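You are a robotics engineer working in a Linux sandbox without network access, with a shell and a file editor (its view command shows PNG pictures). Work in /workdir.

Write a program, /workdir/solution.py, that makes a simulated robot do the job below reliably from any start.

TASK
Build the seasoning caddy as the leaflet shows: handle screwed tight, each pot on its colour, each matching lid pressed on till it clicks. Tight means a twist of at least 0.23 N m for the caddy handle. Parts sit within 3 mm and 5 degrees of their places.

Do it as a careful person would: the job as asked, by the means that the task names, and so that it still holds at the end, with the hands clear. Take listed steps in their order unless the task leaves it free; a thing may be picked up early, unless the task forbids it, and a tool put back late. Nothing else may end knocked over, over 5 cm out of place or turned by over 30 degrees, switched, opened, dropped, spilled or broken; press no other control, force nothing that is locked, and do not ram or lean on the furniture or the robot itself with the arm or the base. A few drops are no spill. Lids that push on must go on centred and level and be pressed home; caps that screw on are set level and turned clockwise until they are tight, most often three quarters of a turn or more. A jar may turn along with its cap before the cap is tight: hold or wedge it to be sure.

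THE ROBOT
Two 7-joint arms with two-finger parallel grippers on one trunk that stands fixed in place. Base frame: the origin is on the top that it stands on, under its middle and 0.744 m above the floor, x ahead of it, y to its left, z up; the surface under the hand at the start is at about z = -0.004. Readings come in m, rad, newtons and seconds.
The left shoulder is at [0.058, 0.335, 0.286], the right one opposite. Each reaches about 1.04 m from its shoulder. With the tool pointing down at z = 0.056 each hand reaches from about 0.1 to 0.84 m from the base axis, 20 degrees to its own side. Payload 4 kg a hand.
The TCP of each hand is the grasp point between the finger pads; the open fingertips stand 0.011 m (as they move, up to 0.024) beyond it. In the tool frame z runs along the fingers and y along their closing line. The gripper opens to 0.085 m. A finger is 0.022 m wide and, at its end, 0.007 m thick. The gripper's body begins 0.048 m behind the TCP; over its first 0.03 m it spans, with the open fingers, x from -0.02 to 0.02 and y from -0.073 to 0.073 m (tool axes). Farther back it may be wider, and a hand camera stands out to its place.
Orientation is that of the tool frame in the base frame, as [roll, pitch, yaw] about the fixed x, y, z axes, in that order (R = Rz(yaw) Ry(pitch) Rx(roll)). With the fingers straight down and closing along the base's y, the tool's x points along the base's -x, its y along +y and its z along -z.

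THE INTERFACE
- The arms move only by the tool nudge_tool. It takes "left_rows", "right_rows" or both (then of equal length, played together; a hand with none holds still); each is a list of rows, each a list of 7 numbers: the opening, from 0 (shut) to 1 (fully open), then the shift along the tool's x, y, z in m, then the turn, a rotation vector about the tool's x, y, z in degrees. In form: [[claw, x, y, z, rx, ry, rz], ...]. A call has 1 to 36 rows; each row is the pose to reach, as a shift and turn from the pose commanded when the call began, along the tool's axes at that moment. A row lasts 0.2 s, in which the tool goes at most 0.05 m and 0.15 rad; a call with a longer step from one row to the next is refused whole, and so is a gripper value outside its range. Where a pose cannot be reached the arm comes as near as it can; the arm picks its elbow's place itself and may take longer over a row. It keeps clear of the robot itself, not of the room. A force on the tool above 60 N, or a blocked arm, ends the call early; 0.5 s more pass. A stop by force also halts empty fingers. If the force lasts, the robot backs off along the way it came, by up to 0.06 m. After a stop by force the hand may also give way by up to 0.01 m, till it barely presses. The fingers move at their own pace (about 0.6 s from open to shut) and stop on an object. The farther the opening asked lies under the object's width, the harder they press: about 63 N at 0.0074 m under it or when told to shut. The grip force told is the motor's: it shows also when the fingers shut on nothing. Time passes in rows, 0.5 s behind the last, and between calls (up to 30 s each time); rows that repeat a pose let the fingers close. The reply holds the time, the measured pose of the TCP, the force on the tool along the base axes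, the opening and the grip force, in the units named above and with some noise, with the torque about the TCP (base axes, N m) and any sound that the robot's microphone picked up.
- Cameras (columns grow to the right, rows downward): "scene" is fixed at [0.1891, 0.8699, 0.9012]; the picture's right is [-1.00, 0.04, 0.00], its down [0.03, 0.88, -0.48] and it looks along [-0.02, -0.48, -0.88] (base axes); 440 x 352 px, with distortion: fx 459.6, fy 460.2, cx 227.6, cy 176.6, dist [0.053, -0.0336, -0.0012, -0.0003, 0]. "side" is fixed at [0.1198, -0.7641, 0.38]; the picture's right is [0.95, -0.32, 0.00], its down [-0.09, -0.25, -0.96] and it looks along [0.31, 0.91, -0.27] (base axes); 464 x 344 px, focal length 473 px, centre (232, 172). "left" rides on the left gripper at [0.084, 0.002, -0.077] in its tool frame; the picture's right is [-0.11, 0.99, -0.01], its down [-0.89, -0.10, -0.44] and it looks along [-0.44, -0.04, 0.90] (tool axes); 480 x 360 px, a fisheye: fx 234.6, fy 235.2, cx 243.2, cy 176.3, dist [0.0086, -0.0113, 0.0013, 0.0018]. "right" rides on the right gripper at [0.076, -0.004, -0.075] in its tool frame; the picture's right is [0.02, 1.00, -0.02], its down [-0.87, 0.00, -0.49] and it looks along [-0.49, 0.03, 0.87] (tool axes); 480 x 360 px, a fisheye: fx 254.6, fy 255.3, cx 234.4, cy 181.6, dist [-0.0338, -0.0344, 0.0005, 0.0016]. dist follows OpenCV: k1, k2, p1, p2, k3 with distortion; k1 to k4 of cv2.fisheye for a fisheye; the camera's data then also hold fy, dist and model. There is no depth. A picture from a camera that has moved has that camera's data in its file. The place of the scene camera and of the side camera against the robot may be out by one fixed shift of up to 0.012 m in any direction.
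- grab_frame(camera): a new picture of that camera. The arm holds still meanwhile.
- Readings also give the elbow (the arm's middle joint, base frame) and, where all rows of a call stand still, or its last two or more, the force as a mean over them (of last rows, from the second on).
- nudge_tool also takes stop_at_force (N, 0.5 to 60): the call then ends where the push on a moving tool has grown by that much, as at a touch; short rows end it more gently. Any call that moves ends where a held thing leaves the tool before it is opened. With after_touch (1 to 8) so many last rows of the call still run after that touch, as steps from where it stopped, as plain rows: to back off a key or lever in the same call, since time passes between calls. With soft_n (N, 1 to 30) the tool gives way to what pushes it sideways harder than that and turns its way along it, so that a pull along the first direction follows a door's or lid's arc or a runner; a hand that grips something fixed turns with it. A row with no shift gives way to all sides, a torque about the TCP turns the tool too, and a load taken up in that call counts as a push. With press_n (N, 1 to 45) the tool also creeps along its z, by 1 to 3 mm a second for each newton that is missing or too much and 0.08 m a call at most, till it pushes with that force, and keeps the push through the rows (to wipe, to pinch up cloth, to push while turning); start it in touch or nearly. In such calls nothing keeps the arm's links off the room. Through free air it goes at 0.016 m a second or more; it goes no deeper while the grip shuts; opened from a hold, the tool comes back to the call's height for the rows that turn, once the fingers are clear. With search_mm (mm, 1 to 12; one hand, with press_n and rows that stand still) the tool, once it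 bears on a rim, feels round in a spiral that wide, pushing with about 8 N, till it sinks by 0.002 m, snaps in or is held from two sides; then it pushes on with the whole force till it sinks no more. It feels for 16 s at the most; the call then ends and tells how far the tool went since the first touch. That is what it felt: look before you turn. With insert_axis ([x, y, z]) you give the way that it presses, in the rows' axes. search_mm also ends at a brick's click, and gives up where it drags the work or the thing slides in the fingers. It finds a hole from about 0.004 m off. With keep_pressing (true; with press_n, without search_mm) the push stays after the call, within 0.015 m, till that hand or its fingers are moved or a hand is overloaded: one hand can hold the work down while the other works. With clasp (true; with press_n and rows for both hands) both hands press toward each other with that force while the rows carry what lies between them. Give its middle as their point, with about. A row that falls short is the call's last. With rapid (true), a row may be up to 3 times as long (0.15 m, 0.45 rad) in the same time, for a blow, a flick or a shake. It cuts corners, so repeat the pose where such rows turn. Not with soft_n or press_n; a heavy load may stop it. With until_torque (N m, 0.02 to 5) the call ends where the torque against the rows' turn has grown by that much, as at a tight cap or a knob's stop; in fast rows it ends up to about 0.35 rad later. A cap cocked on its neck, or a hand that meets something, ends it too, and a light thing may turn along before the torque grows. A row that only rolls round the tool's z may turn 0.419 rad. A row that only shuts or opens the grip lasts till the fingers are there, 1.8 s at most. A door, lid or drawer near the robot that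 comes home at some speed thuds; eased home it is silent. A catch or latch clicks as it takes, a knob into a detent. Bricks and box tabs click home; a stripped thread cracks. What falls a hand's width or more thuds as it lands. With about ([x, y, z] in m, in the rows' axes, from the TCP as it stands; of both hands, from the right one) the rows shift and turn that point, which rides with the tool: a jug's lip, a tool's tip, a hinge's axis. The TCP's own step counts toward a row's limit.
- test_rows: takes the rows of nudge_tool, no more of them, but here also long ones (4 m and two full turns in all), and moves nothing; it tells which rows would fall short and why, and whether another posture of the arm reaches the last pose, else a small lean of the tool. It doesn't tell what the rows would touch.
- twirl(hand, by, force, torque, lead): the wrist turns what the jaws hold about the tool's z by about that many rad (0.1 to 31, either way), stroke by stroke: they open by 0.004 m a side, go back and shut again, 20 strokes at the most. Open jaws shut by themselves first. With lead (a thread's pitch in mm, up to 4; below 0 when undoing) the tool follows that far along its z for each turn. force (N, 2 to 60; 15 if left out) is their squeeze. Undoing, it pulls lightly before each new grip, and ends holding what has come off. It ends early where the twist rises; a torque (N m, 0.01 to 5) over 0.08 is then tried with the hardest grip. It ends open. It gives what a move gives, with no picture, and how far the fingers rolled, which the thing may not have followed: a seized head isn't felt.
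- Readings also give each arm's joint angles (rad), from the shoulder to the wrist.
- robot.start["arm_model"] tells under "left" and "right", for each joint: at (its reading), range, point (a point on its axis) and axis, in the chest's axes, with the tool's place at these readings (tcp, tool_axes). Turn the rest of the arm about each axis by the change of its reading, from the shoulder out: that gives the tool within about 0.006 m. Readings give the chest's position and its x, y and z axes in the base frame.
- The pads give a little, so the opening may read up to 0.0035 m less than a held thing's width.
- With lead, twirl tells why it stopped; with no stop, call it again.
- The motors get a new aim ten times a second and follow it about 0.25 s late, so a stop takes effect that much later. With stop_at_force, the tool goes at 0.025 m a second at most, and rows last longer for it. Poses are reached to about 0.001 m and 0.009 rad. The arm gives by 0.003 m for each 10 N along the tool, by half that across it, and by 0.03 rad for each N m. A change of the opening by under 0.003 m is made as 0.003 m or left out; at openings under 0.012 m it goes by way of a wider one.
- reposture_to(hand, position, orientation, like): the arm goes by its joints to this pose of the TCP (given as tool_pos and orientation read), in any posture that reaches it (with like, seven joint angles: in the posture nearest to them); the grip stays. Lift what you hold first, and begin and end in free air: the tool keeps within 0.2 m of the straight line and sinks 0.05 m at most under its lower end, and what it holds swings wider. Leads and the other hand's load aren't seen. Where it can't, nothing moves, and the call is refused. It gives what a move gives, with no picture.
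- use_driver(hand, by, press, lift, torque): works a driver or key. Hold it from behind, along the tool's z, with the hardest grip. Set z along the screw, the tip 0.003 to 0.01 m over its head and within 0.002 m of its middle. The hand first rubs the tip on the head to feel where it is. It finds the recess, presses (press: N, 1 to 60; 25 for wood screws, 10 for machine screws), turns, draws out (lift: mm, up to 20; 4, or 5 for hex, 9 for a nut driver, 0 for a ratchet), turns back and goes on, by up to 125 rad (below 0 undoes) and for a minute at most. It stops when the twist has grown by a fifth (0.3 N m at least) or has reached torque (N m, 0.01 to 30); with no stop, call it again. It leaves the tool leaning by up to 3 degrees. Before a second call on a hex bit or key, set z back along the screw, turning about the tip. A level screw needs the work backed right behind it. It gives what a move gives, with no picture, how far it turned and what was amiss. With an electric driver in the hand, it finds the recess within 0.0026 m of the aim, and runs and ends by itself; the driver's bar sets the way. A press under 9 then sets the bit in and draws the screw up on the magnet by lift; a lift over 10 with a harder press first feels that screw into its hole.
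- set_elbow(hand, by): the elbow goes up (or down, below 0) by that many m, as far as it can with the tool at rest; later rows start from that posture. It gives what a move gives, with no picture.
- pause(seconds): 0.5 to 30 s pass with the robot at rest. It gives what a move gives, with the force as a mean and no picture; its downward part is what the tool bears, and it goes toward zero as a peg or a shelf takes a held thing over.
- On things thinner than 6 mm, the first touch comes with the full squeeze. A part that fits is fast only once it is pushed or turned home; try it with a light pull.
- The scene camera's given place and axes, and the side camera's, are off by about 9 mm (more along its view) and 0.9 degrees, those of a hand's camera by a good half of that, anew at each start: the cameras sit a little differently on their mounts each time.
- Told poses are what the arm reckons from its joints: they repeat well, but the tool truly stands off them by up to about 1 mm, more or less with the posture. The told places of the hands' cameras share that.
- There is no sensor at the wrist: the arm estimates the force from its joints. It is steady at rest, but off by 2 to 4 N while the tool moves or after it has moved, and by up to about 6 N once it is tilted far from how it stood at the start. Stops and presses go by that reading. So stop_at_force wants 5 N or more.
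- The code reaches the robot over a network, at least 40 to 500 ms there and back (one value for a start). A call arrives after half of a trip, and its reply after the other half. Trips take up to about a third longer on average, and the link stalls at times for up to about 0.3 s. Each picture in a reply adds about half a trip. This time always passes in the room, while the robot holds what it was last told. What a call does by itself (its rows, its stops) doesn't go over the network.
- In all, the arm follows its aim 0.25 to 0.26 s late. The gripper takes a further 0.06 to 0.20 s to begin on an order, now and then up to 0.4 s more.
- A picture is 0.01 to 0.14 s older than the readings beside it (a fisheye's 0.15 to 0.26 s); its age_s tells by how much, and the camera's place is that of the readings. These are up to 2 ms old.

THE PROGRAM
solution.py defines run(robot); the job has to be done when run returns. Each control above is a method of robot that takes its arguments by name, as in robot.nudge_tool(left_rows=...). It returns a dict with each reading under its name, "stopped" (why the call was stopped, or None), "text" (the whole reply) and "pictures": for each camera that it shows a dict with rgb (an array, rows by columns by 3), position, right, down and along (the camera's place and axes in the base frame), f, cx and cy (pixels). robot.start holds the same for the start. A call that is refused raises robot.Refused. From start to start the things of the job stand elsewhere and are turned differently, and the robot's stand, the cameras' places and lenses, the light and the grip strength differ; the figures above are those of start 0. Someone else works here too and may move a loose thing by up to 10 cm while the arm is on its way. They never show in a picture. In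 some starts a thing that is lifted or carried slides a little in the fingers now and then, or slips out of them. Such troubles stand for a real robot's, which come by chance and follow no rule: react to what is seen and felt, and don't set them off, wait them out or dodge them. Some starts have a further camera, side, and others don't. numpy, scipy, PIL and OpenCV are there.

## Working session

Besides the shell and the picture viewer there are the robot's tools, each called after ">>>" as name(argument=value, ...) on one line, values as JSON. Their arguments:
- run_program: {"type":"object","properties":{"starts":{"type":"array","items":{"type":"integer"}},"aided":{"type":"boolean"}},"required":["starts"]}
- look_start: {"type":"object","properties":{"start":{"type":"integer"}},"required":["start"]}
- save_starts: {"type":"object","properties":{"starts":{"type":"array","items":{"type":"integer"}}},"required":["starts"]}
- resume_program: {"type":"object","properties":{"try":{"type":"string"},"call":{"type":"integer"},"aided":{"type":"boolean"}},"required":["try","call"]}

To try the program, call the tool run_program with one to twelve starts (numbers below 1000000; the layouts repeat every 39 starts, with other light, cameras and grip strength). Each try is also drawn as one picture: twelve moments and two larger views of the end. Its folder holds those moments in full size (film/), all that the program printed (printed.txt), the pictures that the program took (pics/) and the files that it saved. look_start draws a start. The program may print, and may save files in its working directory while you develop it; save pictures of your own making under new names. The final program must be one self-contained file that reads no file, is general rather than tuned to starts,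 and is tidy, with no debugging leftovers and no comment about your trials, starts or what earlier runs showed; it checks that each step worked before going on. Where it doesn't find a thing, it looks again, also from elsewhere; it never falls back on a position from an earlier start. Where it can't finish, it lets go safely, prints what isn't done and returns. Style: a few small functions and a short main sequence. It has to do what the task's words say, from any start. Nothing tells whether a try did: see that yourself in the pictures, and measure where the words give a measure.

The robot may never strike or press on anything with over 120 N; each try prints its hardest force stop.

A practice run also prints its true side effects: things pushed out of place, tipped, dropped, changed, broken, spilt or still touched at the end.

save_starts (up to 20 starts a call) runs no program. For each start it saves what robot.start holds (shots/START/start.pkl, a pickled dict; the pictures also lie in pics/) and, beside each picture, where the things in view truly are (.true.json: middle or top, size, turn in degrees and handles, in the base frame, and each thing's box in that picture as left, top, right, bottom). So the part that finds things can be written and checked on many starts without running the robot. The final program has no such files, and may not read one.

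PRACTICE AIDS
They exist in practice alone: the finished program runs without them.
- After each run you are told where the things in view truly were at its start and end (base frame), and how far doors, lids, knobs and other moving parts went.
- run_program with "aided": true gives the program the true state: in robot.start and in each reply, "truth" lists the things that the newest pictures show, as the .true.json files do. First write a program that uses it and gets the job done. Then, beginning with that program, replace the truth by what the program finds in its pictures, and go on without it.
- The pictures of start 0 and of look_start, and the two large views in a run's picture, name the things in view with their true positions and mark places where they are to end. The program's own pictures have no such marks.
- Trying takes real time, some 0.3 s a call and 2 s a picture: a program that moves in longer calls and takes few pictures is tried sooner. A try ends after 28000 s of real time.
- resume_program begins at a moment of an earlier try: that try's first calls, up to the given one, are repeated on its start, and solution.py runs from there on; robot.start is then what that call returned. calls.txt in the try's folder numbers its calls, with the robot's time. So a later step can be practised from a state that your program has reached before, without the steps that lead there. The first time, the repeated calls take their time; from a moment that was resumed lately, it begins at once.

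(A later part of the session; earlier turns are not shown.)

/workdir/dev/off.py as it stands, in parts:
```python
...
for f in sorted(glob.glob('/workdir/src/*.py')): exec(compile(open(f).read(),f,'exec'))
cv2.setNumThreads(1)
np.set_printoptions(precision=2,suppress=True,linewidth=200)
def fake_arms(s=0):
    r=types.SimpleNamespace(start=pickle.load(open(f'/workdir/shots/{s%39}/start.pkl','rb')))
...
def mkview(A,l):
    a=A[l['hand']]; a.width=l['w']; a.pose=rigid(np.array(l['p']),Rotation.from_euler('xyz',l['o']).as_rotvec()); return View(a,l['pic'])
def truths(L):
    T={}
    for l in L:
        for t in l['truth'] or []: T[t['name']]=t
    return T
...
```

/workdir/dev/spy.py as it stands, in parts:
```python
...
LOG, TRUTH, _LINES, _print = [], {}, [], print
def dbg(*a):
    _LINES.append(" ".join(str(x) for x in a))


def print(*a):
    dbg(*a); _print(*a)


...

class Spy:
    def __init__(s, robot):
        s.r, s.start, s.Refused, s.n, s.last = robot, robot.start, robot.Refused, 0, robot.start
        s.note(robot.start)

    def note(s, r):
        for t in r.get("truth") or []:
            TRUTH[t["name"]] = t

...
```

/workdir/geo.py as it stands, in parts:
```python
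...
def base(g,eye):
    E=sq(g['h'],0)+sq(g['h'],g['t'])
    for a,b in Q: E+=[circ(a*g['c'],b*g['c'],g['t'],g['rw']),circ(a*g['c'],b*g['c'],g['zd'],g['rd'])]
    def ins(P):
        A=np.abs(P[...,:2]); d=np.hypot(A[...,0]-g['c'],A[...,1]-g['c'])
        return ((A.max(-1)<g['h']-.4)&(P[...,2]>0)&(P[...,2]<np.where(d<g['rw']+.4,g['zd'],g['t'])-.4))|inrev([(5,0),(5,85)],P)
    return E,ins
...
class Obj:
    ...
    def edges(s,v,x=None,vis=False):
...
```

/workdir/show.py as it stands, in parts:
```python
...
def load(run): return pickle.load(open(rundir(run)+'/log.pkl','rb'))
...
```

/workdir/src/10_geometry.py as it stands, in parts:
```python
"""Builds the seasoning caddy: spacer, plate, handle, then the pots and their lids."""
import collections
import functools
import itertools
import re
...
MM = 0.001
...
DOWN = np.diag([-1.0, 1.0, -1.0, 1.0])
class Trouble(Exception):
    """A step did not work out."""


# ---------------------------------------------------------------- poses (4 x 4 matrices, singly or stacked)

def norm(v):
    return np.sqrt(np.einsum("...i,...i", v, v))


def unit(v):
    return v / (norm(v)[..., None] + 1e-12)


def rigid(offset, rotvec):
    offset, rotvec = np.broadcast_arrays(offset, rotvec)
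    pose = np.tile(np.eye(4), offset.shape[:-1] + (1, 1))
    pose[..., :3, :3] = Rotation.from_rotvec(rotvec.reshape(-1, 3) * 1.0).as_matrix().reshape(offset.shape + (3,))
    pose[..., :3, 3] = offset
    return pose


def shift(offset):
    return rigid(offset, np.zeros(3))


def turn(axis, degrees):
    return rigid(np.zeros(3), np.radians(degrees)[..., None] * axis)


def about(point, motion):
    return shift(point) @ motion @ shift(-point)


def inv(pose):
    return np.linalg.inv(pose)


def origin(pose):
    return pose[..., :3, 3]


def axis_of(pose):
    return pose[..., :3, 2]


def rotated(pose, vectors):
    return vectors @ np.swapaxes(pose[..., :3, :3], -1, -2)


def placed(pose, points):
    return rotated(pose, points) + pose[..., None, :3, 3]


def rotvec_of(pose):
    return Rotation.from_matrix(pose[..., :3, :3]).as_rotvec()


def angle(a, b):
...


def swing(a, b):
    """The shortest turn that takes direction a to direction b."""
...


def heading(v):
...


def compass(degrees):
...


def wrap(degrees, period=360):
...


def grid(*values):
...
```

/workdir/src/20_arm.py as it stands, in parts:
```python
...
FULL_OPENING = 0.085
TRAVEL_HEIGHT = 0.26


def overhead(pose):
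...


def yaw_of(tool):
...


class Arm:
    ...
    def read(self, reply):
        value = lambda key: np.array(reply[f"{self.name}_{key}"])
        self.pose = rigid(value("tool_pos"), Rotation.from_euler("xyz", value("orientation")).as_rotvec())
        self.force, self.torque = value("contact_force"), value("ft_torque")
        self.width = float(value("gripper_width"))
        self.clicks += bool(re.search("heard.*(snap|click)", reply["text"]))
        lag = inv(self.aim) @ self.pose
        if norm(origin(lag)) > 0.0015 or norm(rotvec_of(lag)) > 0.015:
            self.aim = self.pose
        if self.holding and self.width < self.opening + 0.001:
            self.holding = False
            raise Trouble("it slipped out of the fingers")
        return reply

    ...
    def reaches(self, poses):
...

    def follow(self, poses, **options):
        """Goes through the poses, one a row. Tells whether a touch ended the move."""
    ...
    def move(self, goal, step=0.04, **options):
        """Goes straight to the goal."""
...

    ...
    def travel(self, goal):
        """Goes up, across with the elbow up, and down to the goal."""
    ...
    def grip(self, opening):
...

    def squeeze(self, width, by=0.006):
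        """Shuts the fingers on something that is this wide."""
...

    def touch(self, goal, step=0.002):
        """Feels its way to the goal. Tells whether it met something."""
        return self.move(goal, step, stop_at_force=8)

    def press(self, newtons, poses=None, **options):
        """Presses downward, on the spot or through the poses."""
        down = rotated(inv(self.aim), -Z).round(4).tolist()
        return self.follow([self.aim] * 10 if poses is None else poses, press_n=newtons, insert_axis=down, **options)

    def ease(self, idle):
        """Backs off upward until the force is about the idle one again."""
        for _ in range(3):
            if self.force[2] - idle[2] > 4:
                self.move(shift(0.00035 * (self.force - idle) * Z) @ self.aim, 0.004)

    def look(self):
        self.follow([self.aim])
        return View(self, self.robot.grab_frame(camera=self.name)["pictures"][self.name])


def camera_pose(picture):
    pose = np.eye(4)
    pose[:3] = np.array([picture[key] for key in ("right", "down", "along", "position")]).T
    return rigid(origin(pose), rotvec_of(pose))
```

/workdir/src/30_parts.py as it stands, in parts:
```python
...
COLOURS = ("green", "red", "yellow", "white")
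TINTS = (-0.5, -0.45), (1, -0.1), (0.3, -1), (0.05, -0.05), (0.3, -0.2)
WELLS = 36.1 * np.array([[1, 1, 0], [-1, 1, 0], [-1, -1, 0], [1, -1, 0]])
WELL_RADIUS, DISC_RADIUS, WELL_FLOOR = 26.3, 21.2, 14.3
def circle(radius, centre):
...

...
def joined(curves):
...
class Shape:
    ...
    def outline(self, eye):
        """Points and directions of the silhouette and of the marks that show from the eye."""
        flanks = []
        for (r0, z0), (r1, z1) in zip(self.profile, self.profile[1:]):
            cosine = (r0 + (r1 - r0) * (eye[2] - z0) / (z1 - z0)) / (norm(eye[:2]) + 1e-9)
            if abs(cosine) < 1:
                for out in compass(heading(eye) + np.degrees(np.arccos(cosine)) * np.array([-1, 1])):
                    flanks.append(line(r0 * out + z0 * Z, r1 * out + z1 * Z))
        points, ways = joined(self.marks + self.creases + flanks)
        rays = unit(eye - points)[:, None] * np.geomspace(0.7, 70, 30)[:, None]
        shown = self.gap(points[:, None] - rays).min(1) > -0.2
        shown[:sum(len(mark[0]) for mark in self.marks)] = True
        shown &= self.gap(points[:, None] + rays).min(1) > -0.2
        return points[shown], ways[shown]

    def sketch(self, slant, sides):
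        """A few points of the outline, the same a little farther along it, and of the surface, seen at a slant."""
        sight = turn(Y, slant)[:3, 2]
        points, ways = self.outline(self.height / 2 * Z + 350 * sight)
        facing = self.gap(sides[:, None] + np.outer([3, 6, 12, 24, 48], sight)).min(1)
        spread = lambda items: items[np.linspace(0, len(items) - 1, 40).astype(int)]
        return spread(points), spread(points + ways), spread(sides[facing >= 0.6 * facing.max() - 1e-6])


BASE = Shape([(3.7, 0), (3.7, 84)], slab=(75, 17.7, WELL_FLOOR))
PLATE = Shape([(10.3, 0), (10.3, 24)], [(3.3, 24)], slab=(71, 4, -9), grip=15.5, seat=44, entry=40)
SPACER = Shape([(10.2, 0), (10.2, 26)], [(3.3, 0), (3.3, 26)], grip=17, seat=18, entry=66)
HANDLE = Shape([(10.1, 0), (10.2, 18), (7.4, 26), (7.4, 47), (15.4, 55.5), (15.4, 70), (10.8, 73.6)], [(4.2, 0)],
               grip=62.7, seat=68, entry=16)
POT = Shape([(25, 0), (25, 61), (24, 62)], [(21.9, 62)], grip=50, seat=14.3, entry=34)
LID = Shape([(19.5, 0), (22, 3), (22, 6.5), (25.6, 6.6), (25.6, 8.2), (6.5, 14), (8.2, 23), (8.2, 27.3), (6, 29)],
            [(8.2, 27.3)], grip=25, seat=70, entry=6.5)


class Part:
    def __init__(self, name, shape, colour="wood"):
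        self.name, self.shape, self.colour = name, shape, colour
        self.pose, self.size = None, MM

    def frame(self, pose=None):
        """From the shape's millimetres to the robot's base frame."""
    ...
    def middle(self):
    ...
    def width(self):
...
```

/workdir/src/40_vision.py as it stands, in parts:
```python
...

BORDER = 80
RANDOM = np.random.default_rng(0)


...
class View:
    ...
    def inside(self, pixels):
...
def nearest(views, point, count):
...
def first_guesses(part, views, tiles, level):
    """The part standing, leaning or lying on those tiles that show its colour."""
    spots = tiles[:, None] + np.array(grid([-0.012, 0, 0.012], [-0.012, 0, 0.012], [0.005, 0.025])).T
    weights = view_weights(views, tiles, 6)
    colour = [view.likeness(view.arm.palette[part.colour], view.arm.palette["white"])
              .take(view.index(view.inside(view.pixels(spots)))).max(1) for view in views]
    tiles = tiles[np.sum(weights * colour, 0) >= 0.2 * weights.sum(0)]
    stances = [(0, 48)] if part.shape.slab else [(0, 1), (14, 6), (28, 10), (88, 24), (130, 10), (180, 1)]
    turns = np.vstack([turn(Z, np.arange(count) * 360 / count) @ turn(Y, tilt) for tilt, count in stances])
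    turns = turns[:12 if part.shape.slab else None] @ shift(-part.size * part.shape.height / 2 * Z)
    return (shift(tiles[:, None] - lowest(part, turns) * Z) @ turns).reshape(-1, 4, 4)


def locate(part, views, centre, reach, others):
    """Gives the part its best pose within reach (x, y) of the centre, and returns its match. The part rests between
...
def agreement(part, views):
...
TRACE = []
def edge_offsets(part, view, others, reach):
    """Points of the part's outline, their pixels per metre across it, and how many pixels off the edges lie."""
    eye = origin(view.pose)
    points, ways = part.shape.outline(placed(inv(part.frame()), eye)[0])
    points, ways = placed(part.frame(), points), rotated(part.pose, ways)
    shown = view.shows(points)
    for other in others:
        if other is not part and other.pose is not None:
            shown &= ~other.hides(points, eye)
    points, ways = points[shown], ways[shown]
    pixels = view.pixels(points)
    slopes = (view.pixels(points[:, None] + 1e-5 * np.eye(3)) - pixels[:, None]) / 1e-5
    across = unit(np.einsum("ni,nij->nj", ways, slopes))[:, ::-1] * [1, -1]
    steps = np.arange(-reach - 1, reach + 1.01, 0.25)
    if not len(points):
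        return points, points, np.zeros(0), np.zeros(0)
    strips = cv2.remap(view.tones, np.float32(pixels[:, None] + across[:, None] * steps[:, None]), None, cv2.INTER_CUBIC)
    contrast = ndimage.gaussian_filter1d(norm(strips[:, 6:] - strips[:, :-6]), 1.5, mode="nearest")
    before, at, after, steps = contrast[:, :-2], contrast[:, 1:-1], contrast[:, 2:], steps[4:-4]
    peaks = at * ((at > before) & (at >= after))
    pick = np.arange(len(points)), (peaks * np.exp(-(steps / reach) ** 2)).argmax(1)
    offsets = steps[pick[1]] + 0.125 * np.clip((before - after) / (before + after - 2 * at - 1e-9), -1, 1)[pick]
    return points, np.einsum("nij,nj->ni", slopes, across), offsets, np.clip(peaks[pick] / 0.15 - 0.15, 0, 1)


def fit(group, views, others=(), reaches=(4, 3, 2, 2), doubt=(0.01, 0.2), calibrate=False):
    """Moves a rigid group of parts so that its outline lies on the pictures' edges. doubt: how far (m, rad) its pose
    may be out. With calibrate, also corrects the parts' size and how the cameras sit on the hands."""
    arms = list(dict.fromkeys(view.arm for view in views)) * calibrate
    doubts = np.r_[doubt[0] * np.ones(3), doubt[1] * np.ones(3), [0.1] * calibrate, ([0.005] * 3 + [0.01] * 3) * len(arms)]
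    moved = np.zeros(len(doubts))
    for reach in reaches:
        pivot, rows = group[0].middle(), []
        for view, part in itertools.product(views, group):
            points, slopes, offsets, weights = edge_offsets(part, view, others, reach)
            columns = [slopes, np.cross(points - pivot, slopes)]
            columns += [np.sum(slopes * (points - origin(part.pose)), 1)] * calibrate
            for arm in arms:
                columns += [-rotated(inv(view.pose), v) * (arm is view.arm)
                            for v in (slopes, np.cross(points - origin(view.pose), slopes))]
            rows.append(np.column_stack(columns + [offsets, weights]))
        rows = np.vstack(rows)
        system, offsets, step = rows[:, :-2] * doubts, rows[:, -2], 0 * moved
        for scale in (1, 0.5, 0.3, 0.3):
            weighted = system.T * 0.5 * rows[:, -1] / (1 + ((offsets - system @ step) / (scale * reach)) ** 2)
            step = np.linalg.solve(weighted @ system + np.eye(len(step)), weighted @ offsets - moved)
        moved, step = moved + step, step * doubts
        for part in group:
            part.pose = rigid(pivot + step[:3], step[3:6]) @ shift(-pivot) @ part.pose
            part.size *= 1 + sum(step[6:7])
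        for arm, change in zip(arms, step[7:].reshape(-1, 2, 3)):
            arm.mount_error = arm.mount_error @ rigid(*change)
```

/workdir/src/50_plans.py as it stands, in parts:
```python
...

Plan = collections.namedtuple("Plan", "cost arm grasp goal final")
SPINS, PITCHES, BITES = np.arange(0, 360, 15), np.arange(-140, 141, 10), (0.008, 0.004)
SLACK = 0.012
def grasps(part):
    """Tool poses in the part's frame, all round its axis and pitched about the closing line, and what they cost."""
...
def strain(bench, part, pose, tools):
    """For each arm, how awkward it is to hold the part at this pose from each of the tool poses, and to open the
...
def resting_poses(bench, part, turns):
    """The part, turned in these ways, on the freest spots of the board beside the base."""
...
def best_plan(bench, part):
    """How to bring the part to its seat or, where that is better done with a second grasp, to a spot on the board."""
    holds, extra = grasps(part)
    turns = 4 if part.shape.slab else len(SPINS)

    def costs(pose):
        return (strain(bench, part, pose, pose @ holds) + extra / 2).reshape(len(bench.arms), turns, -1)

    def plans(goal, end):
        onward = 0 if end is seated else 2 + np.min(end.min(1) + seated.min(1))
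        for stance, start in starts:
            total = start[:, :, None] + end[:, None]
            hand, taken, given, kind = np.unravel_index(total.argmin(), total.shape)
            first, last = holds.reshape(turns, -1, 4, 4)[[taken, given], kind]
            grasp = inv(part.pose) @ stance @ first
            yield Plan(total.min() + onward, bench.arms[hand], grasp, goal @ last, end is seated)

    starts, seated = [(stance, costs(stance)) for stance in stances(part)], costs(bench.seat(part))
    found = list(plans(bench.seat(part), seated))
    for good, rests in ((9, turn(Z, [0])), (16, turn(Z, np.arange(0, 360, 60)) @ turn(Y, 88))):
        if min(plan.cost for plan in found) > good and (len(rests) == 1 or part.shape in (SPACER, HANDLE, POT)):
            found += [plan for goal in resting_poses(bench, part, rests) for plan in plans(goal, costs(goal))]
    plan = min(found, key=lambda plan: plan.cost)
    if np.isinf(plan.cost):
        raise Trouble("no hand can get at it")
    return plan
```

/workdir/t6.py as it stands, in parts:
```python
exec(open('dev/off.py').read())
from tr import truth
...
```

```bash
cd /workdir && python3 - <<'E'
s=open('src/40_vision.py').read()
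s='\n'.join(l for l in s.split('\n') if 'TRACE' not in l)
s=s.replace('''def edge_offsets(part, view, others, reach):
    """Points of the part's outline, their pixels per metre across it, and how many pixels off the edges lie."""
    eye''','''def visible_outline(part, view, others):
    eye''')
s=s.replace('''    points, ways = points[shown], ways[shown]
    pixels = view.pixels(points)
''','''    return points[shown], ways[shown]


def support(group, views, others, moves=np.eye(4)[None]):
    """For each move of a rigid group of parts, how much of its outline then lies on edges (0 to 1)."""
    total, seen = np.full(len(moves), 1.0), np.full(len(moves), 4.0)
    for view in views:
        points, ways = joined(visible_outline(part, view, others) for part in group)
        points, ways = points[::len(points) // 150 + 1], ways[::len(points) // 150 + 1]
        for some in np.array_split(np.arange(len(moves)), len(moves) // 2000 + 1):
            edge, onward = (view.pixels(placed(moves[some], spots)) for spots in (points, points + MM * ways))
            index = view.index(view.inside(edge))
            total[some] += (view.edges[0].take(index) * (unit(onward - edge) @ [1, 1j]) ** 2).real.sum(1)
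            seen[some] += view.free.take(index).sum(1)
    return total / np.maximum(seen, np.median(seen))


def edge_offsets(part, view, others, reach):
    """Points of the part's outline, their pixels per metre across it, and how many pixels off the edges lie."""
    points, ways = visible_outline(part, view, others)
    pixels = view.pixels(points)
''')
s=s.replace('''doubt=(0.01, 0.2), calibrate=False):
    """Moves a rigid group of parts so that its outline lies on the pictures' edges. doubt: how far (m, rad) its pose
    may be out. With''','''doubt=(0.01, 0.2), axes=DOWN, calibrate=False):
    """Moves a rigid group of parts so that its outline lies on the pictures' edges. doubt: how far (m, rad) its pose
    may be out along and about the axes. With''')
s=s.replace("columns = [slopes, np.cross(points - pivot, slopes)]","columns = [rotated(inv(axes), v) for v in (slopes, np.cross(points - pivot, slopes))]")
s=s.replace("part.pose = rigid(pivot + step[:3], step[3:6]) @ shift(-pivot) @ part.pose","part.pose = about(pivot, rigid(*rotated(axes, step[:6].reshape(2, 3)))) @ part.pose")
s=s.replace("    tiles = tiles[np.sum(weights * colour, 0) >= 0.2 * weights.sum(0)]\n","    colour = np.sum(weights * colour, 0) / (weights.sum(0) + 1e-9)\n    tiles = tiles[colour >= min(0.2, colour.max())]\n")
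s=s.replace("        vacant = np.all([(poses @ middle)[:, [0, 1, 3], 3] @ sides.T","XX")
s+='''

def stand_up(part):
    part.pose = about(part.middle(), swing(axis_of(part.pose), Z)) @ part.pose


def refine(part, views, others):
    """Fits a loose part. One that is nearly upright stands flat."""
    fit([part], views, others)
    if part.shape is SPACER and part.tilt() > 135:
        part.pose = about(part.middle(), turn(part.pose[:3, 0], 180)) @ part.pose
    if part.tilt() < (1.5 if part.shape.slab else 6):
        stand_up(part)
        fit([part], views, others, (2, 2), (0.01, LEVEL))


def read_discs(base, views):
    """Gives each camera its palette from the discs in the base, and returns the wells by colour, if all are there."""
    ring = circle(12, WELL_FLOOR * Z)[0]
    spots = placed(base.frame(), np.array([well + ring for well in WELLS] + [ring + 4 * Z]))
    readings = {view: view.tones.reshape(-1, 3)[view.index(view.inside(view.pixels(spots))), 1:] for view in views}
    tints = np.median(list(readings.values()), (0, 2))
    contrasts = lambda green, red, yellow, white: [white[0] - green[0], red[0] - white[0], white[1] - yellow[1]]
    order = list(max(itertools.permutations(range(4)), key=lambda order: np.sum(tints[list(order)] * TINTS[:4])))
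    if min(contrasts(*tints[order])) < 0.2:
        return None
    for arm in {view.arm for view in views}:
        own = np.median([readings[view] for view in views if view.arm is arm], (0, 2))
        arm.palette = dict(zip(COLOURS + ("wood",), map(tuple, own[order + [4]])))
    return dict(zip(COLOURS, WELLS[order]))
'''
s=s.replace("BORDER = 80\n","BORDER = 80\nLEVEL = (1e-4, 1e-4, 0.2)\n")
open('src/40_vision.py','w').write(s)

s=open('src/50_plans.py').read()
s=s.replace('"cost arm grasp goal final"','"cost arm stance grasp goal final"')
s=s.replace('''            grasp = inv(part.pose) @ stance @ first
            yield Plan(total.min() + onward, bench.arms[hand], grasp,''','''            yield Plan(total.min() + onward, bench.arms[hand], stance, first,''')
s=s.replace('''get at it")
''','''get at it")
    part.pose = plan.stance
''')
open('src/50_plans.py','w').write(s)
E
cat > src/60_bench.py <<'E'


# ---------------------------------------------------------------- what is where

def viewpoint(arm, target, lean, yaw, distance):
    """The pose in reach that points at the target, as near as can be to the wished lean and yaw."""
    tilt, bearing, extra = grid(np.arange(0, 51, 5), np.arange(0, 360, 20), np.arange(-180, 180, 20))
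    back = (turn(Z, bearing) @ turn(Y, tilt))[:, :3, 2]
    poses = shift(target) @ swing(Z, back) @ turn(Z, yaw + extra) @ DOWN @ shift([0.36 * distance - 0.05, 0, -distance])
    poses = shift((0.19 - origin(poses)[:, 2:]).clip(0) * Z) @ poses
    wrist = arm.wrist(poses) + arm.shoulder
    fine = arm.reaches(poses) & arm.reaches(overhead(poses)) & (wrist[:, 0] < 0.56) & (wrist[:, 0] > 0.14)
    fine &= norm((origin(poses) - arm.shoulder)[:, :2]) > 0.18
    fine &= norm((wrist - arm.shoulder * [1, -1, 1])[:, :2]) > 0.22
    if not fine.any():
        raise Trouble(f"the {arm.name} hand cannot look there")
    return poses[np.argmin(angle(back, lean + Z) + 0.2 * abs(extra) + 1000 * ~fine)]


class Bench:
    """The arms, the parts and what is known about them. The caddy is the base with all that is on it so far."""

    def __init__(self, robot):
        self.arms = [Arm(robot, "left"), Arm(robot, "right")]
        self.parts = [Part("base", BASE), Part("spacer", SPACER), Part("plate", PLATE), Part("handle", HANDLE)]
        self.parts += [Part(f"{colour} {name}", shape, colour) for name, shape in (("pot", POT), ("lid", LID))
                       for colour in COLOURS]
        self.base, self.caddy, self.wells, self.failures = self.parts[0], self.parts[:1], None, []

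    def seat(self, part):
        return self.base.pose @ shift(part.size * (self.wells.get(part.colour, 0) + part.shape.seat * Z))

    def loose(self):
        return [part for part in self.parts if part not in self.caddy]

    def go(self, arm, pose):
        """Sends an arm to the pose, after swinging the other one out of its way."""
        other = self.arms[arm is self.arms[0]]
        nearest_y = max(other.side * origin(pose @ shift(-back * Z))[1] for back in (0, arm.hand))
        out, stands = nearest_y + 0.28 - abs(other.shoulder[1]), origin(other.pose) - other.shoulder
        if other.side * stands[1] < min(out, 0.23) or norm(stands[:2]) > 0.25 or stands[2] < 0.03:
            bearing = other.side * np.degrees(np.arcsin(np.clip((out + 0.1) / 0.24, -0.3, 1)))
            other.travel(shift(other.shoulder + 0.24 * compass(bearing) + 0.04 * Z) @ turn(Z, bearing - 90 * other.side) @ DOWN)
        arm.travel(pose)

    def look(self, arm, target, lean, yaw, distance):
        self.go(arm, viewpoint(arm, target, np.array(lean), yaw, distance))
        arm.opening = FULL_OPENING
        return arm.look()

    def inspect(self, arm, target, tool, distance):
        """Two close pictures, with the hand turned about as it is at this tool pose."""
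        return [self.look(arm, target, side * compass(yaw_of(tool) + 90), yaw_of(tool), distance) for side in (-0.4, 0.4)]

    def survey(self):
        """Pictures from both hands: of the base from all round, and of the table on either side of it."""
        around = [(0, 0, 0, 0, 0, 0.2), (0, 0, -0.45, 0, 120, 0.24), (0, 0, 0.3, 0.4, 30, 0.24), (0, 0, 0.2, -0.2, -120, 0.24)]
        beside = [(-0.08, 0.16, 0, 0, -120, 0.26), (0.1, 0.16, 0, 0, -40, 0.26),
                  (0.08, 0.29, 0, 0, 40, 0.26), (-0.08, 0.29, 0, 0, 120, 0.26)]
        views = []
        for arm, (x, y, lean_x, lean_y, twist, distance) in itertools.product(self.arms, around + beside):
            target = origin(self.base.pose) + [x, y * arm.side, 0]
            with contextlib.suppress(Trouble):
                views.append(self.look(arm, target, [lean_x, lean_y * arm.side, 0], heading(target - arm.shoulder) + twist, distance))
        return views

    def spot_base(self, view, centre):
        """Finds the base roughly in one picture: the best square slab that has the four discs."""
        found = []
        for size in (0.95 * MM, MM, 1.05 * MM):
            slabs = []
            for _ in range(2):
                slab = Part("slab", BASE, size=size)
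                score = locate(slab, [view], centre, (0.16, 0.28), slabs)
                slabs.append(slab)
                if read_discs(slab, [view]):
                    found.append((score, size, slab.pose))
                    break
        if found:
            _, self.base.size, self.base.pose = max(found)
            fit([self.base], [view], doubt=(0.005, LEVEL), calibrate=True)
            stand_up(self.base)
        return bool(found)

    def calibrate(self, views):
        """Measures the base, and with it the size of all parts and how the cameras sit. Tells whether all agrees."""
        fit([self.base], nearest(views, self.base.middle(), 20), (), (12, 12, 8, 6, 4, 3, 2, 2), (0.02, LEVEL), calibrate=True)
        close = nearest(views, self.base.middle(), 10)
        for part in self.parts:
            part.size = self.base.size
        self.wells = read_discs(self.base, close)
        return self.wells and np.sort([support([self.base], [view], ())[0] for view in close])[1] > 0.25

    def find_loose(self, views):
        known = list(self.caddy)
        for part in sorted(self.loose(), key=lambda part: (PLATE, HANDLE, LID, POT, SPACER).index(part.shape)):
            score = locate(part, views, origin(self.base.pose), (0.28, 0.52), known)
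            refine(part, nearest(views, part.middle(), 6), known)
            note(part, "survey", score)  # DEV
            known.append(part)

    def find_all(self):
        between = np.mean([origin(arm.pose)[1] for arm in self.arms])
        for x, y in ((0.32, between - 0.05), (0.3, between - 0.15), (0.34, between + 0.1), (0.32, -0.3), (0.32, 0), (0.32, 0.3)):
            centre = np.array([x, y, 0.012])
            if self.spot_base(self.look(self.arms[int(y < 0)], centre, 0 * Z, 0, 0.33), centre):
                views = self.survey()
                if self.calibrate(views):
                    note(self.base, "calibrated", self.base.size)  # DEV
                    return self.find_loose(views)
                for arm in self.arms:
                    arm.mount_error = np.eye(4)
        raise Trouble("the base is nowhere to be seen")

    def refind(self, part, views):
        """Measures a loose part, which may have been moved some way."""
        others = [other for other in self.parts if other is not part]
        refine(part, views, others)
        pose, score = part.pose, agreement(part, views)
        if score < 0.55:
            centre = part.middle() * (X + Y) + origin(self.base.pose) * Z
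            if locate(part, views, centre, (0.125, 0.125), others) < score + 0.1:
                part.pose = pose
            refine(part, views, others)
        note(part, "refind", score, agreement(part, views), support([part], views, others))  # DEV
        if agreement(part, views) < 0.25:
            raise Missing("it is not where it was")

    def track_caddy(self, views):
        """Measures where the caddy stands, which may have been moved some way."""
        doubt = (0.003, 0.003, 0.0002), LEVEL
        fit(self.caddy, views, self.parts, doubt=doubt)
        score = support(self.caddy, views, self.parts)[0]
        note(self.base, "caddy", score)  # DEV
        if score < 0.2:
            x, y, yaw = grid(*[np.arange(-0.11, 0.11, 0.003)] * 2, np.radians(np.arange(-30, 31, 3)))
            moves = about(origin(self.base.pose), rigid(np.c_[x, y, 0 * x], np.outer(yaw, Z)))
            scores = support(self.caddy, views, self.parts, moves)
            if scores.max() < 0.25:
                raise Missing("the caddy is not where it was")
            for part in self.caddy:
                part.pose = moves[scores.argmax()] @ part.pose
            fit(self.caddy, views, self.parts, doubt=doubt)
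            note(self.base, "caddy MOVED", scores.max())  # DEV

    def inspect_caddy(self, arm, tool):
        views = self.inspect(arm, origin(self.base.pose) + 0.05 * Z, tool, 0.17)
        self.track_caddy(views)
        return views
E
cat > src/70_steps.py <<'E'


# ---------------------------------------------------------------- the steps

def study(bench, part):
    """Looks at the part from close by, with the hand that is to take it, until it stays where it was last seen."""
    plan = best_plan(bench, part)
    for _ in range(3):
        arm, before = plan.arm, part.middle()
        views = bench.inspect(arm, before, part.pose @ plan.grasp, 0.19)
        bench.refind(part, views)
        plan = best_plan(bench, part)
        if plan.arm is arm and norm(part.middle() - before) < 0.015:
            break
    dbg("PLAN", part.name, plan.arm.name, round(plan.cost, 1), angle(axis_of(part.pose @ plan.grasp), -Z).round(), angle(axis_of(plan.goal), -Z).round(), plan.final)  # DEV
    return plan, views


def pick(bench, part, plan, views):
    """Takes the part and returns its pose in the hand."""
    arm, closing = plan.arm, (part.pose @ plan.grasp)[:3, 1]
    back = shift(0.06 * unit(Z - closing[2] * closing))
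    with bench.trying(arm, part.pose @ plan.grasp):
        arm.opening = part.width() + SLACK
        bench.go(arm, back @ part.pose @ plan.grasp)
        view = arm.look()
        refine(part, views + [view], bench.parts)
        note(part, "approach", support([part], [view], bench.parts))  # DEV
        if support([part], [view], bench.parts)[0] < 0.2:
            raise Trouble("it has been moved")
        grasp = part.pose @ plan.grasp
        arm.move(back @ grasp)
        if arm.touch(grasp, 0.004) and norm(origin(arm.pose - grasp)) > 0.004:
            raise Trouble("something is in the fingers' way")
        arm.squeeze(part.width())
        hold = shift(origin(inv(arm.pose) @ grasp) * (X + Z)) @ inv(plan.grasp)
        arm.move(shift(0.04 * Z) @ arm.aim, 0.008)
    return hold


def measure_in_hand(part, view):
    """Finds how the part sits between the pads, where it may have slid or swung."""
    tool = view.arm.pose
    pivot = placed(part.frame(), part.shape.grip * Z)[0]
    x, z, pitch = grid(*[np.arange(-0.01, 0.0101, 0.001)] * 2, np.radians(np.arange(-24, 25, 3)))
    moves = about(pivot, rigid(rotated(tool, np.c_[x, 0 * x, z]), np.outer(pitch, tool[:3, 1])))
    scores = support([part], [view], (), moves) - 25 * np.hypot(x, z) - 0.6 * abs(pitch)
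    before = part.pose  # DEV
    part.pose = moves[scores.argmax()] @ part.pose
    fit([part], [view], (), (3, 2, 2), ((0.001, 0.0003, 0.001), (0.003, 0.02, 0.05 if part.shape.slab else 0.003)), tool)
    note(part, "in hand", support([part], [view], ()), "grid", x[scores.argmax()].round(4), z[scores.argmax()].round(4), np.degrees(pitch[scores.argmax()]).round(), "foot moved", (rotated(inv(tool), origin(part.pose - before)) * 1e3).round(1), np.degrees(rotated(inv(tool), rotvec_of(part.pose @ inv(before)))).round(1))  # DEV


def tool_for(arm, part, target):
    """The nearest tool pose that brings the held part to the target."""
    motion = swing(axis_of(part.pose), axis_of(target))
    if part.shape.slab:
        motion = turn(Z, wrap(heading(target[:3, 0]) - heading((motion @ part.pose)[:3, 0]), 90)) @ motion
    return shift(origin(target)) @ motion @ shift(-origin(part.pose)) @ arm.pose


def bring(bench, part, plan, hold):
    """Holds the part just over its goal, looking on the way down. Returns the tool pose that has it there."""
    arm, goal = plan.arm, plan.goal
    hover = shift((part.size * part.shape.entry * plan.final + 0.012) * Z)
    for station in (overhead, hover.dot):
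        bench.go(arm, station(goal)) if station is overhead else arm.move(station(goal), 0.025)
        view = arm.look()
        part.pose = arm.pose @ hold
        measure_in_hand(part, view)
        if plan.final:
            bench.track_caddy([view])
        hold = inv(arm.pose) @ part.pose
        goal = tool_for(arm, part, bench.seat(part) if plan.final else plan.goal @ inv(plan.grasp))
    arm.move(hover @ goal, 0.01)
    return goal


def lower(arm, part, goal):
    """Lowers the part as far as it goes, feeling for the opening where it is held up."""
    home = 0.007 if part.shape in (HANDLE, LID) else 0.002
    for _ in range(3):
        arm.touch(shift((origin(goal - arm.aim)[2] - 0.006) * Z) @ arm.aim)
        dbg("LOWER", (origin(arm.pose - goal) * 1e3).round(1))  # DEV
        if origin(arm.pose - goal)[2] < home:
            return
        arm.press(12, search_mm=4)
        dbg("SEARCHED", (origin(arm.pose - goal) * 1e3).round(1))  # DEV
    if origin(arm.pose - goal)[2] > part.size * part.shape.entry - 0.006:
        raise Trouble("it does not go on")


def press_lid(arm, clicks):
    for options in ({}, {"search_mm": 3}):
        arm.press(42, **options)
        if arm.clicks > clicks:
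            return
    raise Trouble("it did not click")


def let_go(arm):
    arm.grip(arm.width + SLACK * arm.holding)
    arm.move(shift(0.03 * Z) @ arm.aim, 0.01)
    arm.move(overhead(arm.aim))


def put_aside(bench, arm, part, hold):
    """Sets a held part down on a free spot of the board."""
    poses = [(rest, rest @ turn(Z, SPINS) @ inv(hold)) for rest in resting_poses(bench, part, turn(Z, [0]))]
    costs = [strain(bench, part, rest, tools)[bench.arms.index(arm)] for rest, tools in poses]
    goal = np.vstack([tools for _, tools in poses])[np.argmin(costs)]
    bench.go(arm, shift(0.025 * Z) @ goal)
    arm.touch(shift(-0.02 * Z) @ goal)
    part.pose = arm.pose @ hold


def transfer(bench, part):
    """Picks the part up and puts it on the caddy, or on the board for a better grasp. Returns the plan."""
    plan, views = study(bench, part)
    arm, clicks = plan.arm, plan.arm.clicks
    if plan.final and part.colour == "wood":
        bench.inspect_caddy(arm, plan.goal)
    hold = inv(plan.grasp)
    try:
        hold = pick(bench, part, plan, views)
        with bench.trying(arm, plan.goal):
            goal = bring(bench, part, plan, hold)
            lower(arm, part, goal) if plan.final else arm.touch(shift(-0.02 * Z) @ goal)
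            if plan.final and part.shape is LID:
                press_lid(arm, clicks)
        part.pose = arm.pose @ hold
    except Trouble:
        if arm.holding:
            put_aside(bench, arm, part, hold)
        raise
    finally:
        let_go(arm)
    return plan


def check_seat(bench, part, arm, tool, proud=0.002):
    """Looks whether the part sits in its place, at most so much too high."""
    seat = part.pose = bench.seat(part)
    views = bench.inspect_caddy(arm, tool)
    moves = shift(np.outer(np.arange(0, part.size * part.shape.entry + 0.004, 0.001), Z))
    part.pose = moves[support([part], views, bench.parts, moves).argmax()] @ seat
    fit([part], views, bench.parts, doubt=(0.002, (0.03, 0.03, 0.1)))
    offset, twist = origin(part.pose - seat), wrap(heading(part.pose[:3, 0]) - heading(seat[:3, 0]), 90)
    note(part, "SEAT", support([part], views, bench.parts), agreement(part, views), (offset * 1e3).round(1), part.tilt().round(1), twist.round(1))  # DEV
    if support([part], views, bench.parts)[0] < 0.2:
        raise Missing("it is not on the caddy")
    if norm(offset[:2]) > 0.003 or offset[2] > proud or part.tilt() > 4.5 or part.shape.slab and abs(twist) > 1.5:
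        raise Trouble("it is not in its place")


def plan_strokes(bench, handle):
    """The arm, and the tool pose from which it can best turn the handle by a stroke."""
    holds, extra = grasps(handle)
    pose = shift(0.002 * Z) @ bench.seat(handle)
    costs = (strain(bench, handle, pose, pose @ holds) + 5 * extra).reshape(len(bench.arms), len(SPINS), -1)
    costs = sum(np.roll(costs, step, 1) for step in range(STROKE // SPINS[1] + 1)).reshape(len(bench.arms), -1)
    hand, start = np.unravel_index(costs.argmin(), costs.shape)
    if np.isinf(costs.min()):
        raise Trouble("no hand can turn it")
    return bench.arms[hand], inv(bench.base.pose) @ pose @ holds[start]


def tighten(bench, handle):
    """Screws the handle down, stroke by stroke, pressing so that the base cannot turn along."""
    arm, grasp = plan_strokes(bench, handle)
    bench.inspect_caddy(arm, bench.base.pose @ grasp)
    start, firm = bench.base.pose @ grasp, 0
    stroke = about(origin(bench.base.pose), turn(Z, -np.arange(0, STROKE + 1, 5)))
    arm.opening = handle.width() + 2 * SLACK
    try:
        bench.go(arm, shift(0.04 * Z) @ start)
        if arm.touch(start, 0.004):
            raise Trouble("something is in the fingers' way")
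        for _ in range(24):
            arm.squeeze(handle.width(), 0.012)
            turned = arm.screw(stroke[1:])
            arm.grip(handle.width() + SLACK)
            firm = firm + 1 if turned < STROKE - 10 else 0
            dbg("STROKE", turned, origin(arm.pose), arm.torque)  # DEV
            if firm == 2:
                break
            arm.follow(stroke[int(turned / 5)::-1] @ start)
    finally:
        let_go(arm)
    check_seat(bench, handle, arm, start)
    if firm < 2:
        raise Trouble("it does not get tight")


def install(bench, part):
    for _ in range(8):
        try:
            plan = transfer(bench, part)
            if plan.final:
                check_seat(bench, part, plan.arm, plan.goal, 0.008 if part.shape is HANDLE else 0.0025)
                if part.shape is HANDLE:
                    tighten(bench, part)
                return bench.caddy.append(part)
        except Trouble as trouble:
            print(f"The {part.name}: {trouble}.")
            if isinstance(trouble, Missing):
                views = bench.survey()
                bench.track_caddy(nearest(views, bench.base.middle(), 4))
                bench.find_loose(views)
    raise Trouble(f"the {part.name} could not be fitted")


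def run(robot):
    bench = Bench(robot)
    try:
        bench.find_all()
        for part in bench.loose():
            install(bench, part)
        print("The caddy is built.")
    except (Trouble, robot.Refused) as trouble:
        print(f"Stopped, as {trouble}. Not done: {', '.join(part.name for part in bench.loose())}.")
E
python3 - <<'E'
s=open('src/10_geometry.py').read().replace('import collections\n','import collections\nimport contextlib\n')
s=s.replace('''did not work out."""
''','''did not work out."""


class Missing(Trouble):
    """A part has to be looked for."""
''')
open('src/10_geometry.py','w').write(s)
s=open('src/30_parts.py').read().replace('colour="wood"):','colour="wood", size=MM):').replace("None, MM\n","None, size\n")
open('src/30_parts.py','w').write(s)
s=open('src/20_arm.py').read()
a=s.index('    def touch('); b=s.index('    def ease(')
s=s[:a]+'''    def touch(self, goal, step=0.002):
        """Feels its way down to the goal. Tells whether it met something."""
        idle = self.force
        met = self.move(goal, step, stop_at_force=8)
        self.ease(idle)
        return met

    def pressing(self, newtons):
        return {"press_n": newtons, "insert_axis": rotated(inv(self.aim), -Z).round(4).tolist()}

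    def press(self, newtons, **options):
        idle = self.force
        self.follow([self.aim] * 10, **self.pressing(newtons), **options)
        self.ease(idle)

    def screw(self, turns):
        """Presses down and makes the turns until the twist rises. Returns how many degrees it got."""
        idle, start = self.force, self.pose
        self.follow([self.aim] * 8, **self.pressing(SCREW_PRESS))
        self.follow(turns @ self.aim, **self.pressing(SCREW_PRESS), until_torque=SCREW_TWIST)
        self.ease(idle)
        return np.degrees(norm(rotvec_of(inv(start) @ self.pose)))

'''+s[b:]
s=s.replace("TRAVEL_HEIGHT = 0.26\n","TRAVEL_HEIGHT = 0.26\nSTROKE, SCREW_PRESS, SCREW_TWIST = 120, 30, 0.38\n")
s=s.replace('raise Trouble("it slipped','raise Missing("it slipped')
open('src/20_arm.py','w').write(s)
s=open('src/60_bench.py').read()
s=s.replace('''    def go(self''','''    @contextlib.contextmanager
    def trying(self, arm, tool):
        """Notes a tool pose that fails, so that the next plan differs."""
        self.failures.append((arm, tool))
        yield
        self.failures.pop()

    def go(self''')
open('src/60_bench.py','w').write(s)
s=open('dev/spy.py').read()
s=s.replace('''class Spy:''','''def true_name(part):
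    return {"base": "caddy base", "spacer": "wooden spacer", "plate": "four hole plate", "handle": "caddy handle"}.get(
        part.name, part.name.replace(" pot", " seasoning pot").replace(" lid", " pot lid"))


def note(part, what, *a):
    t = TRUTH.get(true_name(part))
    err = f"ERR{((part.middle() - t['centre']) * 1e3).round(1)} tt{t['tilt']}" + (f" dyaw{wrap(heading(part.pose[:3, 0]) - t['yaw'], 90):.1f}" if part.shape.slab else "") if t else ""
    dbg(f"* {what} {part.name} pic{len(LOG) - 1} {part.middle().round(4)} tilt{part.tilt():.1f}", err, *[np.round(x, 2) if np.size(x) == 1 and not isinstance(x, str) and abs(x) > .02 else x for x in a])
    if LOG and BENCH:
        LOG[-1].setdefault("states", []).append((what, part.name, snapshot(BENCH[0])))


def snapshot(b):
    return dict(poses={p.name: p.pose for p in b.parts}, size=b.base.size, wells=b.wells, caddy=[p.name for p in b.caddy],
                mount={a.name: a.mount_error for a in b.arms}, palette={a.name: a.palette for a in b.arms})


BENCH, _init = [], Bench.__init__


def _bench_init(self, robot):
    _init(self, robot); BENCH[:] = [self]


Bench.__init__ = _bench_init


class Spy:''')
open('dev/spy.py','w').write(s)
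s=open('dev/off.py').read()
s=s.replace("cv2.setNumThreads(1)","cv2.setNumThreads(1)\ndef note(*a): pass\ndef dbg(*a): pass")
open('dev/off.py','w').write(s)
E
cat > build.sh <<'E'
#!/bin/bash
cd /workdir
if [ "$1" = final ]; then cat src/*.py | grep -v '# DEV$' > solution.py; else cat src/*.py $1 dev/spy.py > solution.py; fi
python3 -m py_compile solution.py && wc -l solution.py
E
chmod +x build.sh; cat > t1.py <<'E'
exec(open('dev/off.py').read())
for d in list(pickle.load(open('cal.pkl','rb')))[int(sys.argv[1])::2]:
    L=pickle.load(open(d+'/log.pkl','rb'))
    b=Bench(types.SimpleNamespace(start=pickle.load(open(f'/workdir/shots/0/start.pkl','rb')))); A={a.name:a for a in b.arms}
    VS=[mkview(A,l) for l in L]; T=truths(L); tb=T['caddy base']; t0=time.time()
    ok=b.spot_base(VS[0],np.array([.32,L[0]['p'][1],.012])); e0=(b.base.middle()-tb['centre'])*1e3 if ok else None; t1=time.time()-t0
    if ok: ok2=b.calibrate(VS[1:])
    print(d,ok,e0,round(t1),ok2,(b.base.middle()-tb['centre'])*1e3,round(b.base.size*150e3,1),tb['size'][0],np.sort([support([b.base],[v],())[0] for v in nearest(VS,b.base.middle(),10)])[[0,1,5,-1]])
E
python3 t1.py 0 > o0.txt 2>&1 & python3 t1.py 1 > o1.txt 2>&1; wait; cat o0.txt o1.txt
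```

```text
runs/012_start25 True [ 2.14  2.47 -0.71] 0 True [ 0.53  0.27 -0.02] 160.7 0.162 [0.82 0.94 0.95 0.97]
runs/013_start0 True [-6.62  5.05 16.22] 0 True [ 0.5  -0.59  0.19] 155.7 0.157 [0.84 0.85 0.93 0.95]
runs/013_start16 True [-6.53  0.19 -4.13] 0 True [-0.55  0.25  0.9 ] 139.8 0.141 [0.85 0.93 0.97 0.98]
runs/013_start21 True [  7.81  -2.79 -22.95] 1 True [-1.51  0.43  1.03] 141.3 0.142 [0.84 0.87 0.95 0.98]
runs/013_start26 True [-6.78 -1.49  3.89] 0 True [-0.48 -0.74  1.64] 147.2 0.148 [0.78 0.83 0.93 0.95]
runs/013_start31 True [-0.86  1.91 -1.14] 0 True [-0.32 -0.29  0.48] 143.3 0.144 [0.87 0.89 0.93 0.97]
runs/013_start37 True [ 0.47  3.23 10.94] 0 True [-0.53 -0.52  0.52] 161.5 0.162 [0.87 0.88 0.93 0.96]
runs/012_start8 True [-1.73  5.41 10.71] 0 True [0.09 0.02 1.22] 145.6 0.146 [0.88 0.89 0.92 0.96]
runs/013_start14 True [-5.73  1.09 -2.96] 0 True [-0.16  0.55  0.76] 141.7 0.143 [0.79 0.89 0.93 0.94]
runs/013_start2 True [  5.27  -4.74 -16.74] 0 True [ 0.47 -0.35 -0.3 ] 139.2 0.14 [0.88 0.89 0.94 0.97]
runs/013_start24 True [  6.46  -3.85 -28.47] 0 True [0.09 0.57 0.58] 144.7 0.146 [0.89 0.92 0.97 1.02]
runs/013_start29 True [-2.79  1.37 13.65] 0 True [-0.14  0.61  0.25] 155.9 0.157 [0.79 0.86 0.9  0.95]
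runs/013_start33 True [-4.89 -1.96 14.72] 0 True [-0.18 -0.35  0.06] 152.1 0.153 [0.89 0.89 0.92 0.95]
```

```bash
cd /workdir && ./build.sh
```

```text
1230 solution.py
```

>>> run_program(starts=[17,8], aided=true)

```text
start 17: the program ran to its end; ended at 1830 s after 923 calls; force stops 1, the hardest at 68 N; side effects: none; picture: runs/015_start17/film.png
truly, at the start (base frame, m): caddy base middle [0.347, -0.18, 0.047], turned -95.0 degrees; wooden spacer middle [0.205, -0.269, 0.008], turned 96.0 degrees; four hole plate middle [0.412, -0.482, 0.018], turned -111.0 degrees; red seasoning pot middle [0.245, 0.062, 0.036], turned 122.0 degrees; white seasoning pot middle [0.39, 0.114, 0.036], turned -2.0 degrees; yellow seasoning pot middle [0.371, 0.203, 0.026], turned 141.0 degrees; green seasoning pot middle [0.274, 0.213, 0.026], turned 115.0 degrees; caddy handle middle [0.249, -0.329, 0.019], turned 78.0 degrees; red pot lid middle [0.244, -0.527, 0.01], turned -90.0 degrees; white pot lid middle [0.239, -0.051, 0.02], turned 154.0 degrees; yellow pot lid middle [0.19, 0.168, 0.01], turned -112.0 degrees; green pot lid middle [0.44, -0.018, 0.02], turned 176.0 degrees; bamboo board middle [0.356, -0.169, 0.001], turned -86.0 degrees; caddy leaflet middle [0.652, -0.556, 0.126], turned -82.0 degrees; yellow t-shirt middle [0.29, 0.396, 0.028], its own corners (two of the hem, then the upper outer ends) [[0.3, 0.317, -0.003], [0.286, 0.388, -0.003], [0.385, 0.451, -0.003], [0.217, 0.336, -0.003]], the middle of its top edge [0.307, 0.481, 0.001], 21% lying open
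truly, at the end (base frame, m): caddy base middle [0.348, -0.18, 0.047], turned -83.0 degrees; wooden spacer middle [0.348, -0.181, 0.036], turned 2.0 degrees; four hole plate middle [0.348, -0.181, 0.06], turned -173.0 degrees; red seasoning pot middle [0.309, -0.152, 0.05], turned -110.0 degrees; white seasoning pot middle [0.437, -0.465, 0.036], turned 116.0 degrees; yellow seasoning pot middle [0.387, -0.211, 0.05], turned 43.0 degrees; green seasoning pot middle [0.378, -0.143, 0.05], turned -95.0 degrees; caddy handle middle [0.348, -0.18, 0.107], turned 23.0 degrees; red pot lid middle [0.309, -0.152, 0.088], turned -146.0 degrees; white pot lid middle [0.437, -0.465, 0.074], turned 12.0 degrees; yellow pot lid middle [0.387, -0.211, 0.088], turned 162.0 degrees; green pot lid middle [0.378, -0.143, 0.088], turned -12.0 degrees; bamboo board middle [0.358, -0.169, 0.001], turned -86.0 degrees; yellow t-shirt middle [0.29, 0.396, 0.028], its own corners (two of the hem, then the upper outer ends) [[0.3, 0.317, -0.003], [0.286, 0.388, -0.003], [0.385, 0.451, -0.003], [0.217, 0.336, -0.003]], the middle of its top edge [0.307, 0.481, 0.001], 21% lying open
The green pot: it is not in its place.
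The yellow pot: something is in the fingers' way.
The yellow pot: it is not in its place.
The white lid: it is not in its place.
The white lid: the right arm stopped short.
The white lid: no hand can get at it.
The white lid: no hand can get at it.
The white lid: no hand can get at it.
The white lid: no hand can get at it.
The white lid: no hand can get at it.
The white lid: no hand can get at it.
Stopped, as the white lid could not be fitted. Not done: white lid.
real 1903 cpu 49

start 8: the program ran to its end; ended at 649 s after 284 calls; force stops 0; side effects: the hand isn't clear of cd pot yellow; picture: runs/015_start8/film.png
truly, at the start (base frame, m): caddy base middle [0.338, 0.135, 0.047], turned -71.0 degrees; wooden spacer middle [0.207, -0.09, 0.005], turned 95.0 degrees; four hole plate middle [0.413, -0.139, 0.018], turned -118.0 degrees; yellow seasoning pot middle [0.415, 0.428, 0.037], turned 22.0 degrees; white seasoning pot middle [0.352, 0.524, 0.026], turned -41.0 degrees; red seasoning pot middle [0.274, 0.315, 0.037], turned 106.0 degrees; green seasoning pot middle [0.235, 0.532, 0.026], turned 42.0 degrees; caddy handle middle [0.205, 0.007, 0.009], turned -149.0 degrees; yellow pot lid middle [0.282, -0.15, 0.021], turned -52.0 degrees; white pot lid middle [0.167, 0.242, 0.01], turned 145.0 degrees; red pot lid middle [0.252, 0.385, 0.021], turned -34.0 degrees; green pot lid middle [0.47, 0.204, 0.021], turned -22.0 degrees; bamboo board middle [0.349, 0.154, 0.001], turned -85.0 degrees; yellow t-shirt middle [0.273, 0.718, 0.027], its own corners (two of the hem, then the upper outer ends) [[0.284, 0.639, -0.003], [0.27, 0.71, -0.003], [0.367, 0.775, -0.003], [0.201, 0.657, -0.003]], the middle of its top edge [0.288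, 0.803, 0.0], 21% lying open
truly, at the end (base frame, m): caddy base middle [0.338, 0.135, 0.047], turned -71.0 degrees; wooden spacer middle [0.207, -0.09, 0.005], turned 95.0 degrees; four hole plate middle [0.412, -0.14, 0.018], turned -118.0 degrees; yellow seasoning pot middle [0.414, 0.427, 0.037], turned 22.0 degrees; white seasoning pot middle [0.352, 0.524, 0.026], turned -41.0 degrees; red seasoning pot middle [0.273, 0.314, 0.037], turned 106.0 degrees; green seasoning pot middle [0.235, 0.532, 0.026], turned 42.0 degrees; caddy handle middle [0.205, 0.007, 0.009], turned -149.0 degrees; yellow pot lid middle [0.281, -0.151, 0.021], turned -52.0 degrees; white pot lid middle [0.167, 0.242, 0.01], turned 145.0 degrees; red pot lid middle [0.251, 0.384, 0.021], turned -34.0 degrees; green pot lid middle [0.47, 0.203, 0.021], turned -22.0 degrees; yellow t-shirt middle [0.273, 0.718, 0.027], its own corners (two of the hem, then the upper outer ends) [[0.284, 0.639, -0.003], [0.27, 0.71, -0.003], [0.367, 0.775, -0.003], [0.201, 0.657, -0.003]], the middle of its top edge [0.288, 0.803, 0.0], 21% lying open; bamboo board middle [0.348, 0.153, 0.001], turned -85.0 degrees; tea towel middle [0.36, -0.429, 0.016], its own corners [[0.387, -0.344, 0.006], [0.472, -0.466, 0.003], [0.339, -0.459, 0.044], [0.291, -0.33, -0.004]], 27% lying open; caddy leaflet middle [0.645, -0.284, 0.129], turned -87.0 degrees
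The spacer: the left arm stopped short.
The spacer: something is in the fingers' way.
The spacer: something is in the fingers' way.
The spacer: something is in the fingers' way.
The spacer: something is in the fingers' way.
The spacer: something is in the fingers' way.
The spacer: the left arm stopped short.
The spacer: the left arm stopped short.
Stopped, as the spacer could not be fitted. Not done: spacer, plate, handle, green pot, red pot, yellow pot, white pot, green lid, red lid, yellow lid, white lid.
real 541 cpu 41
```

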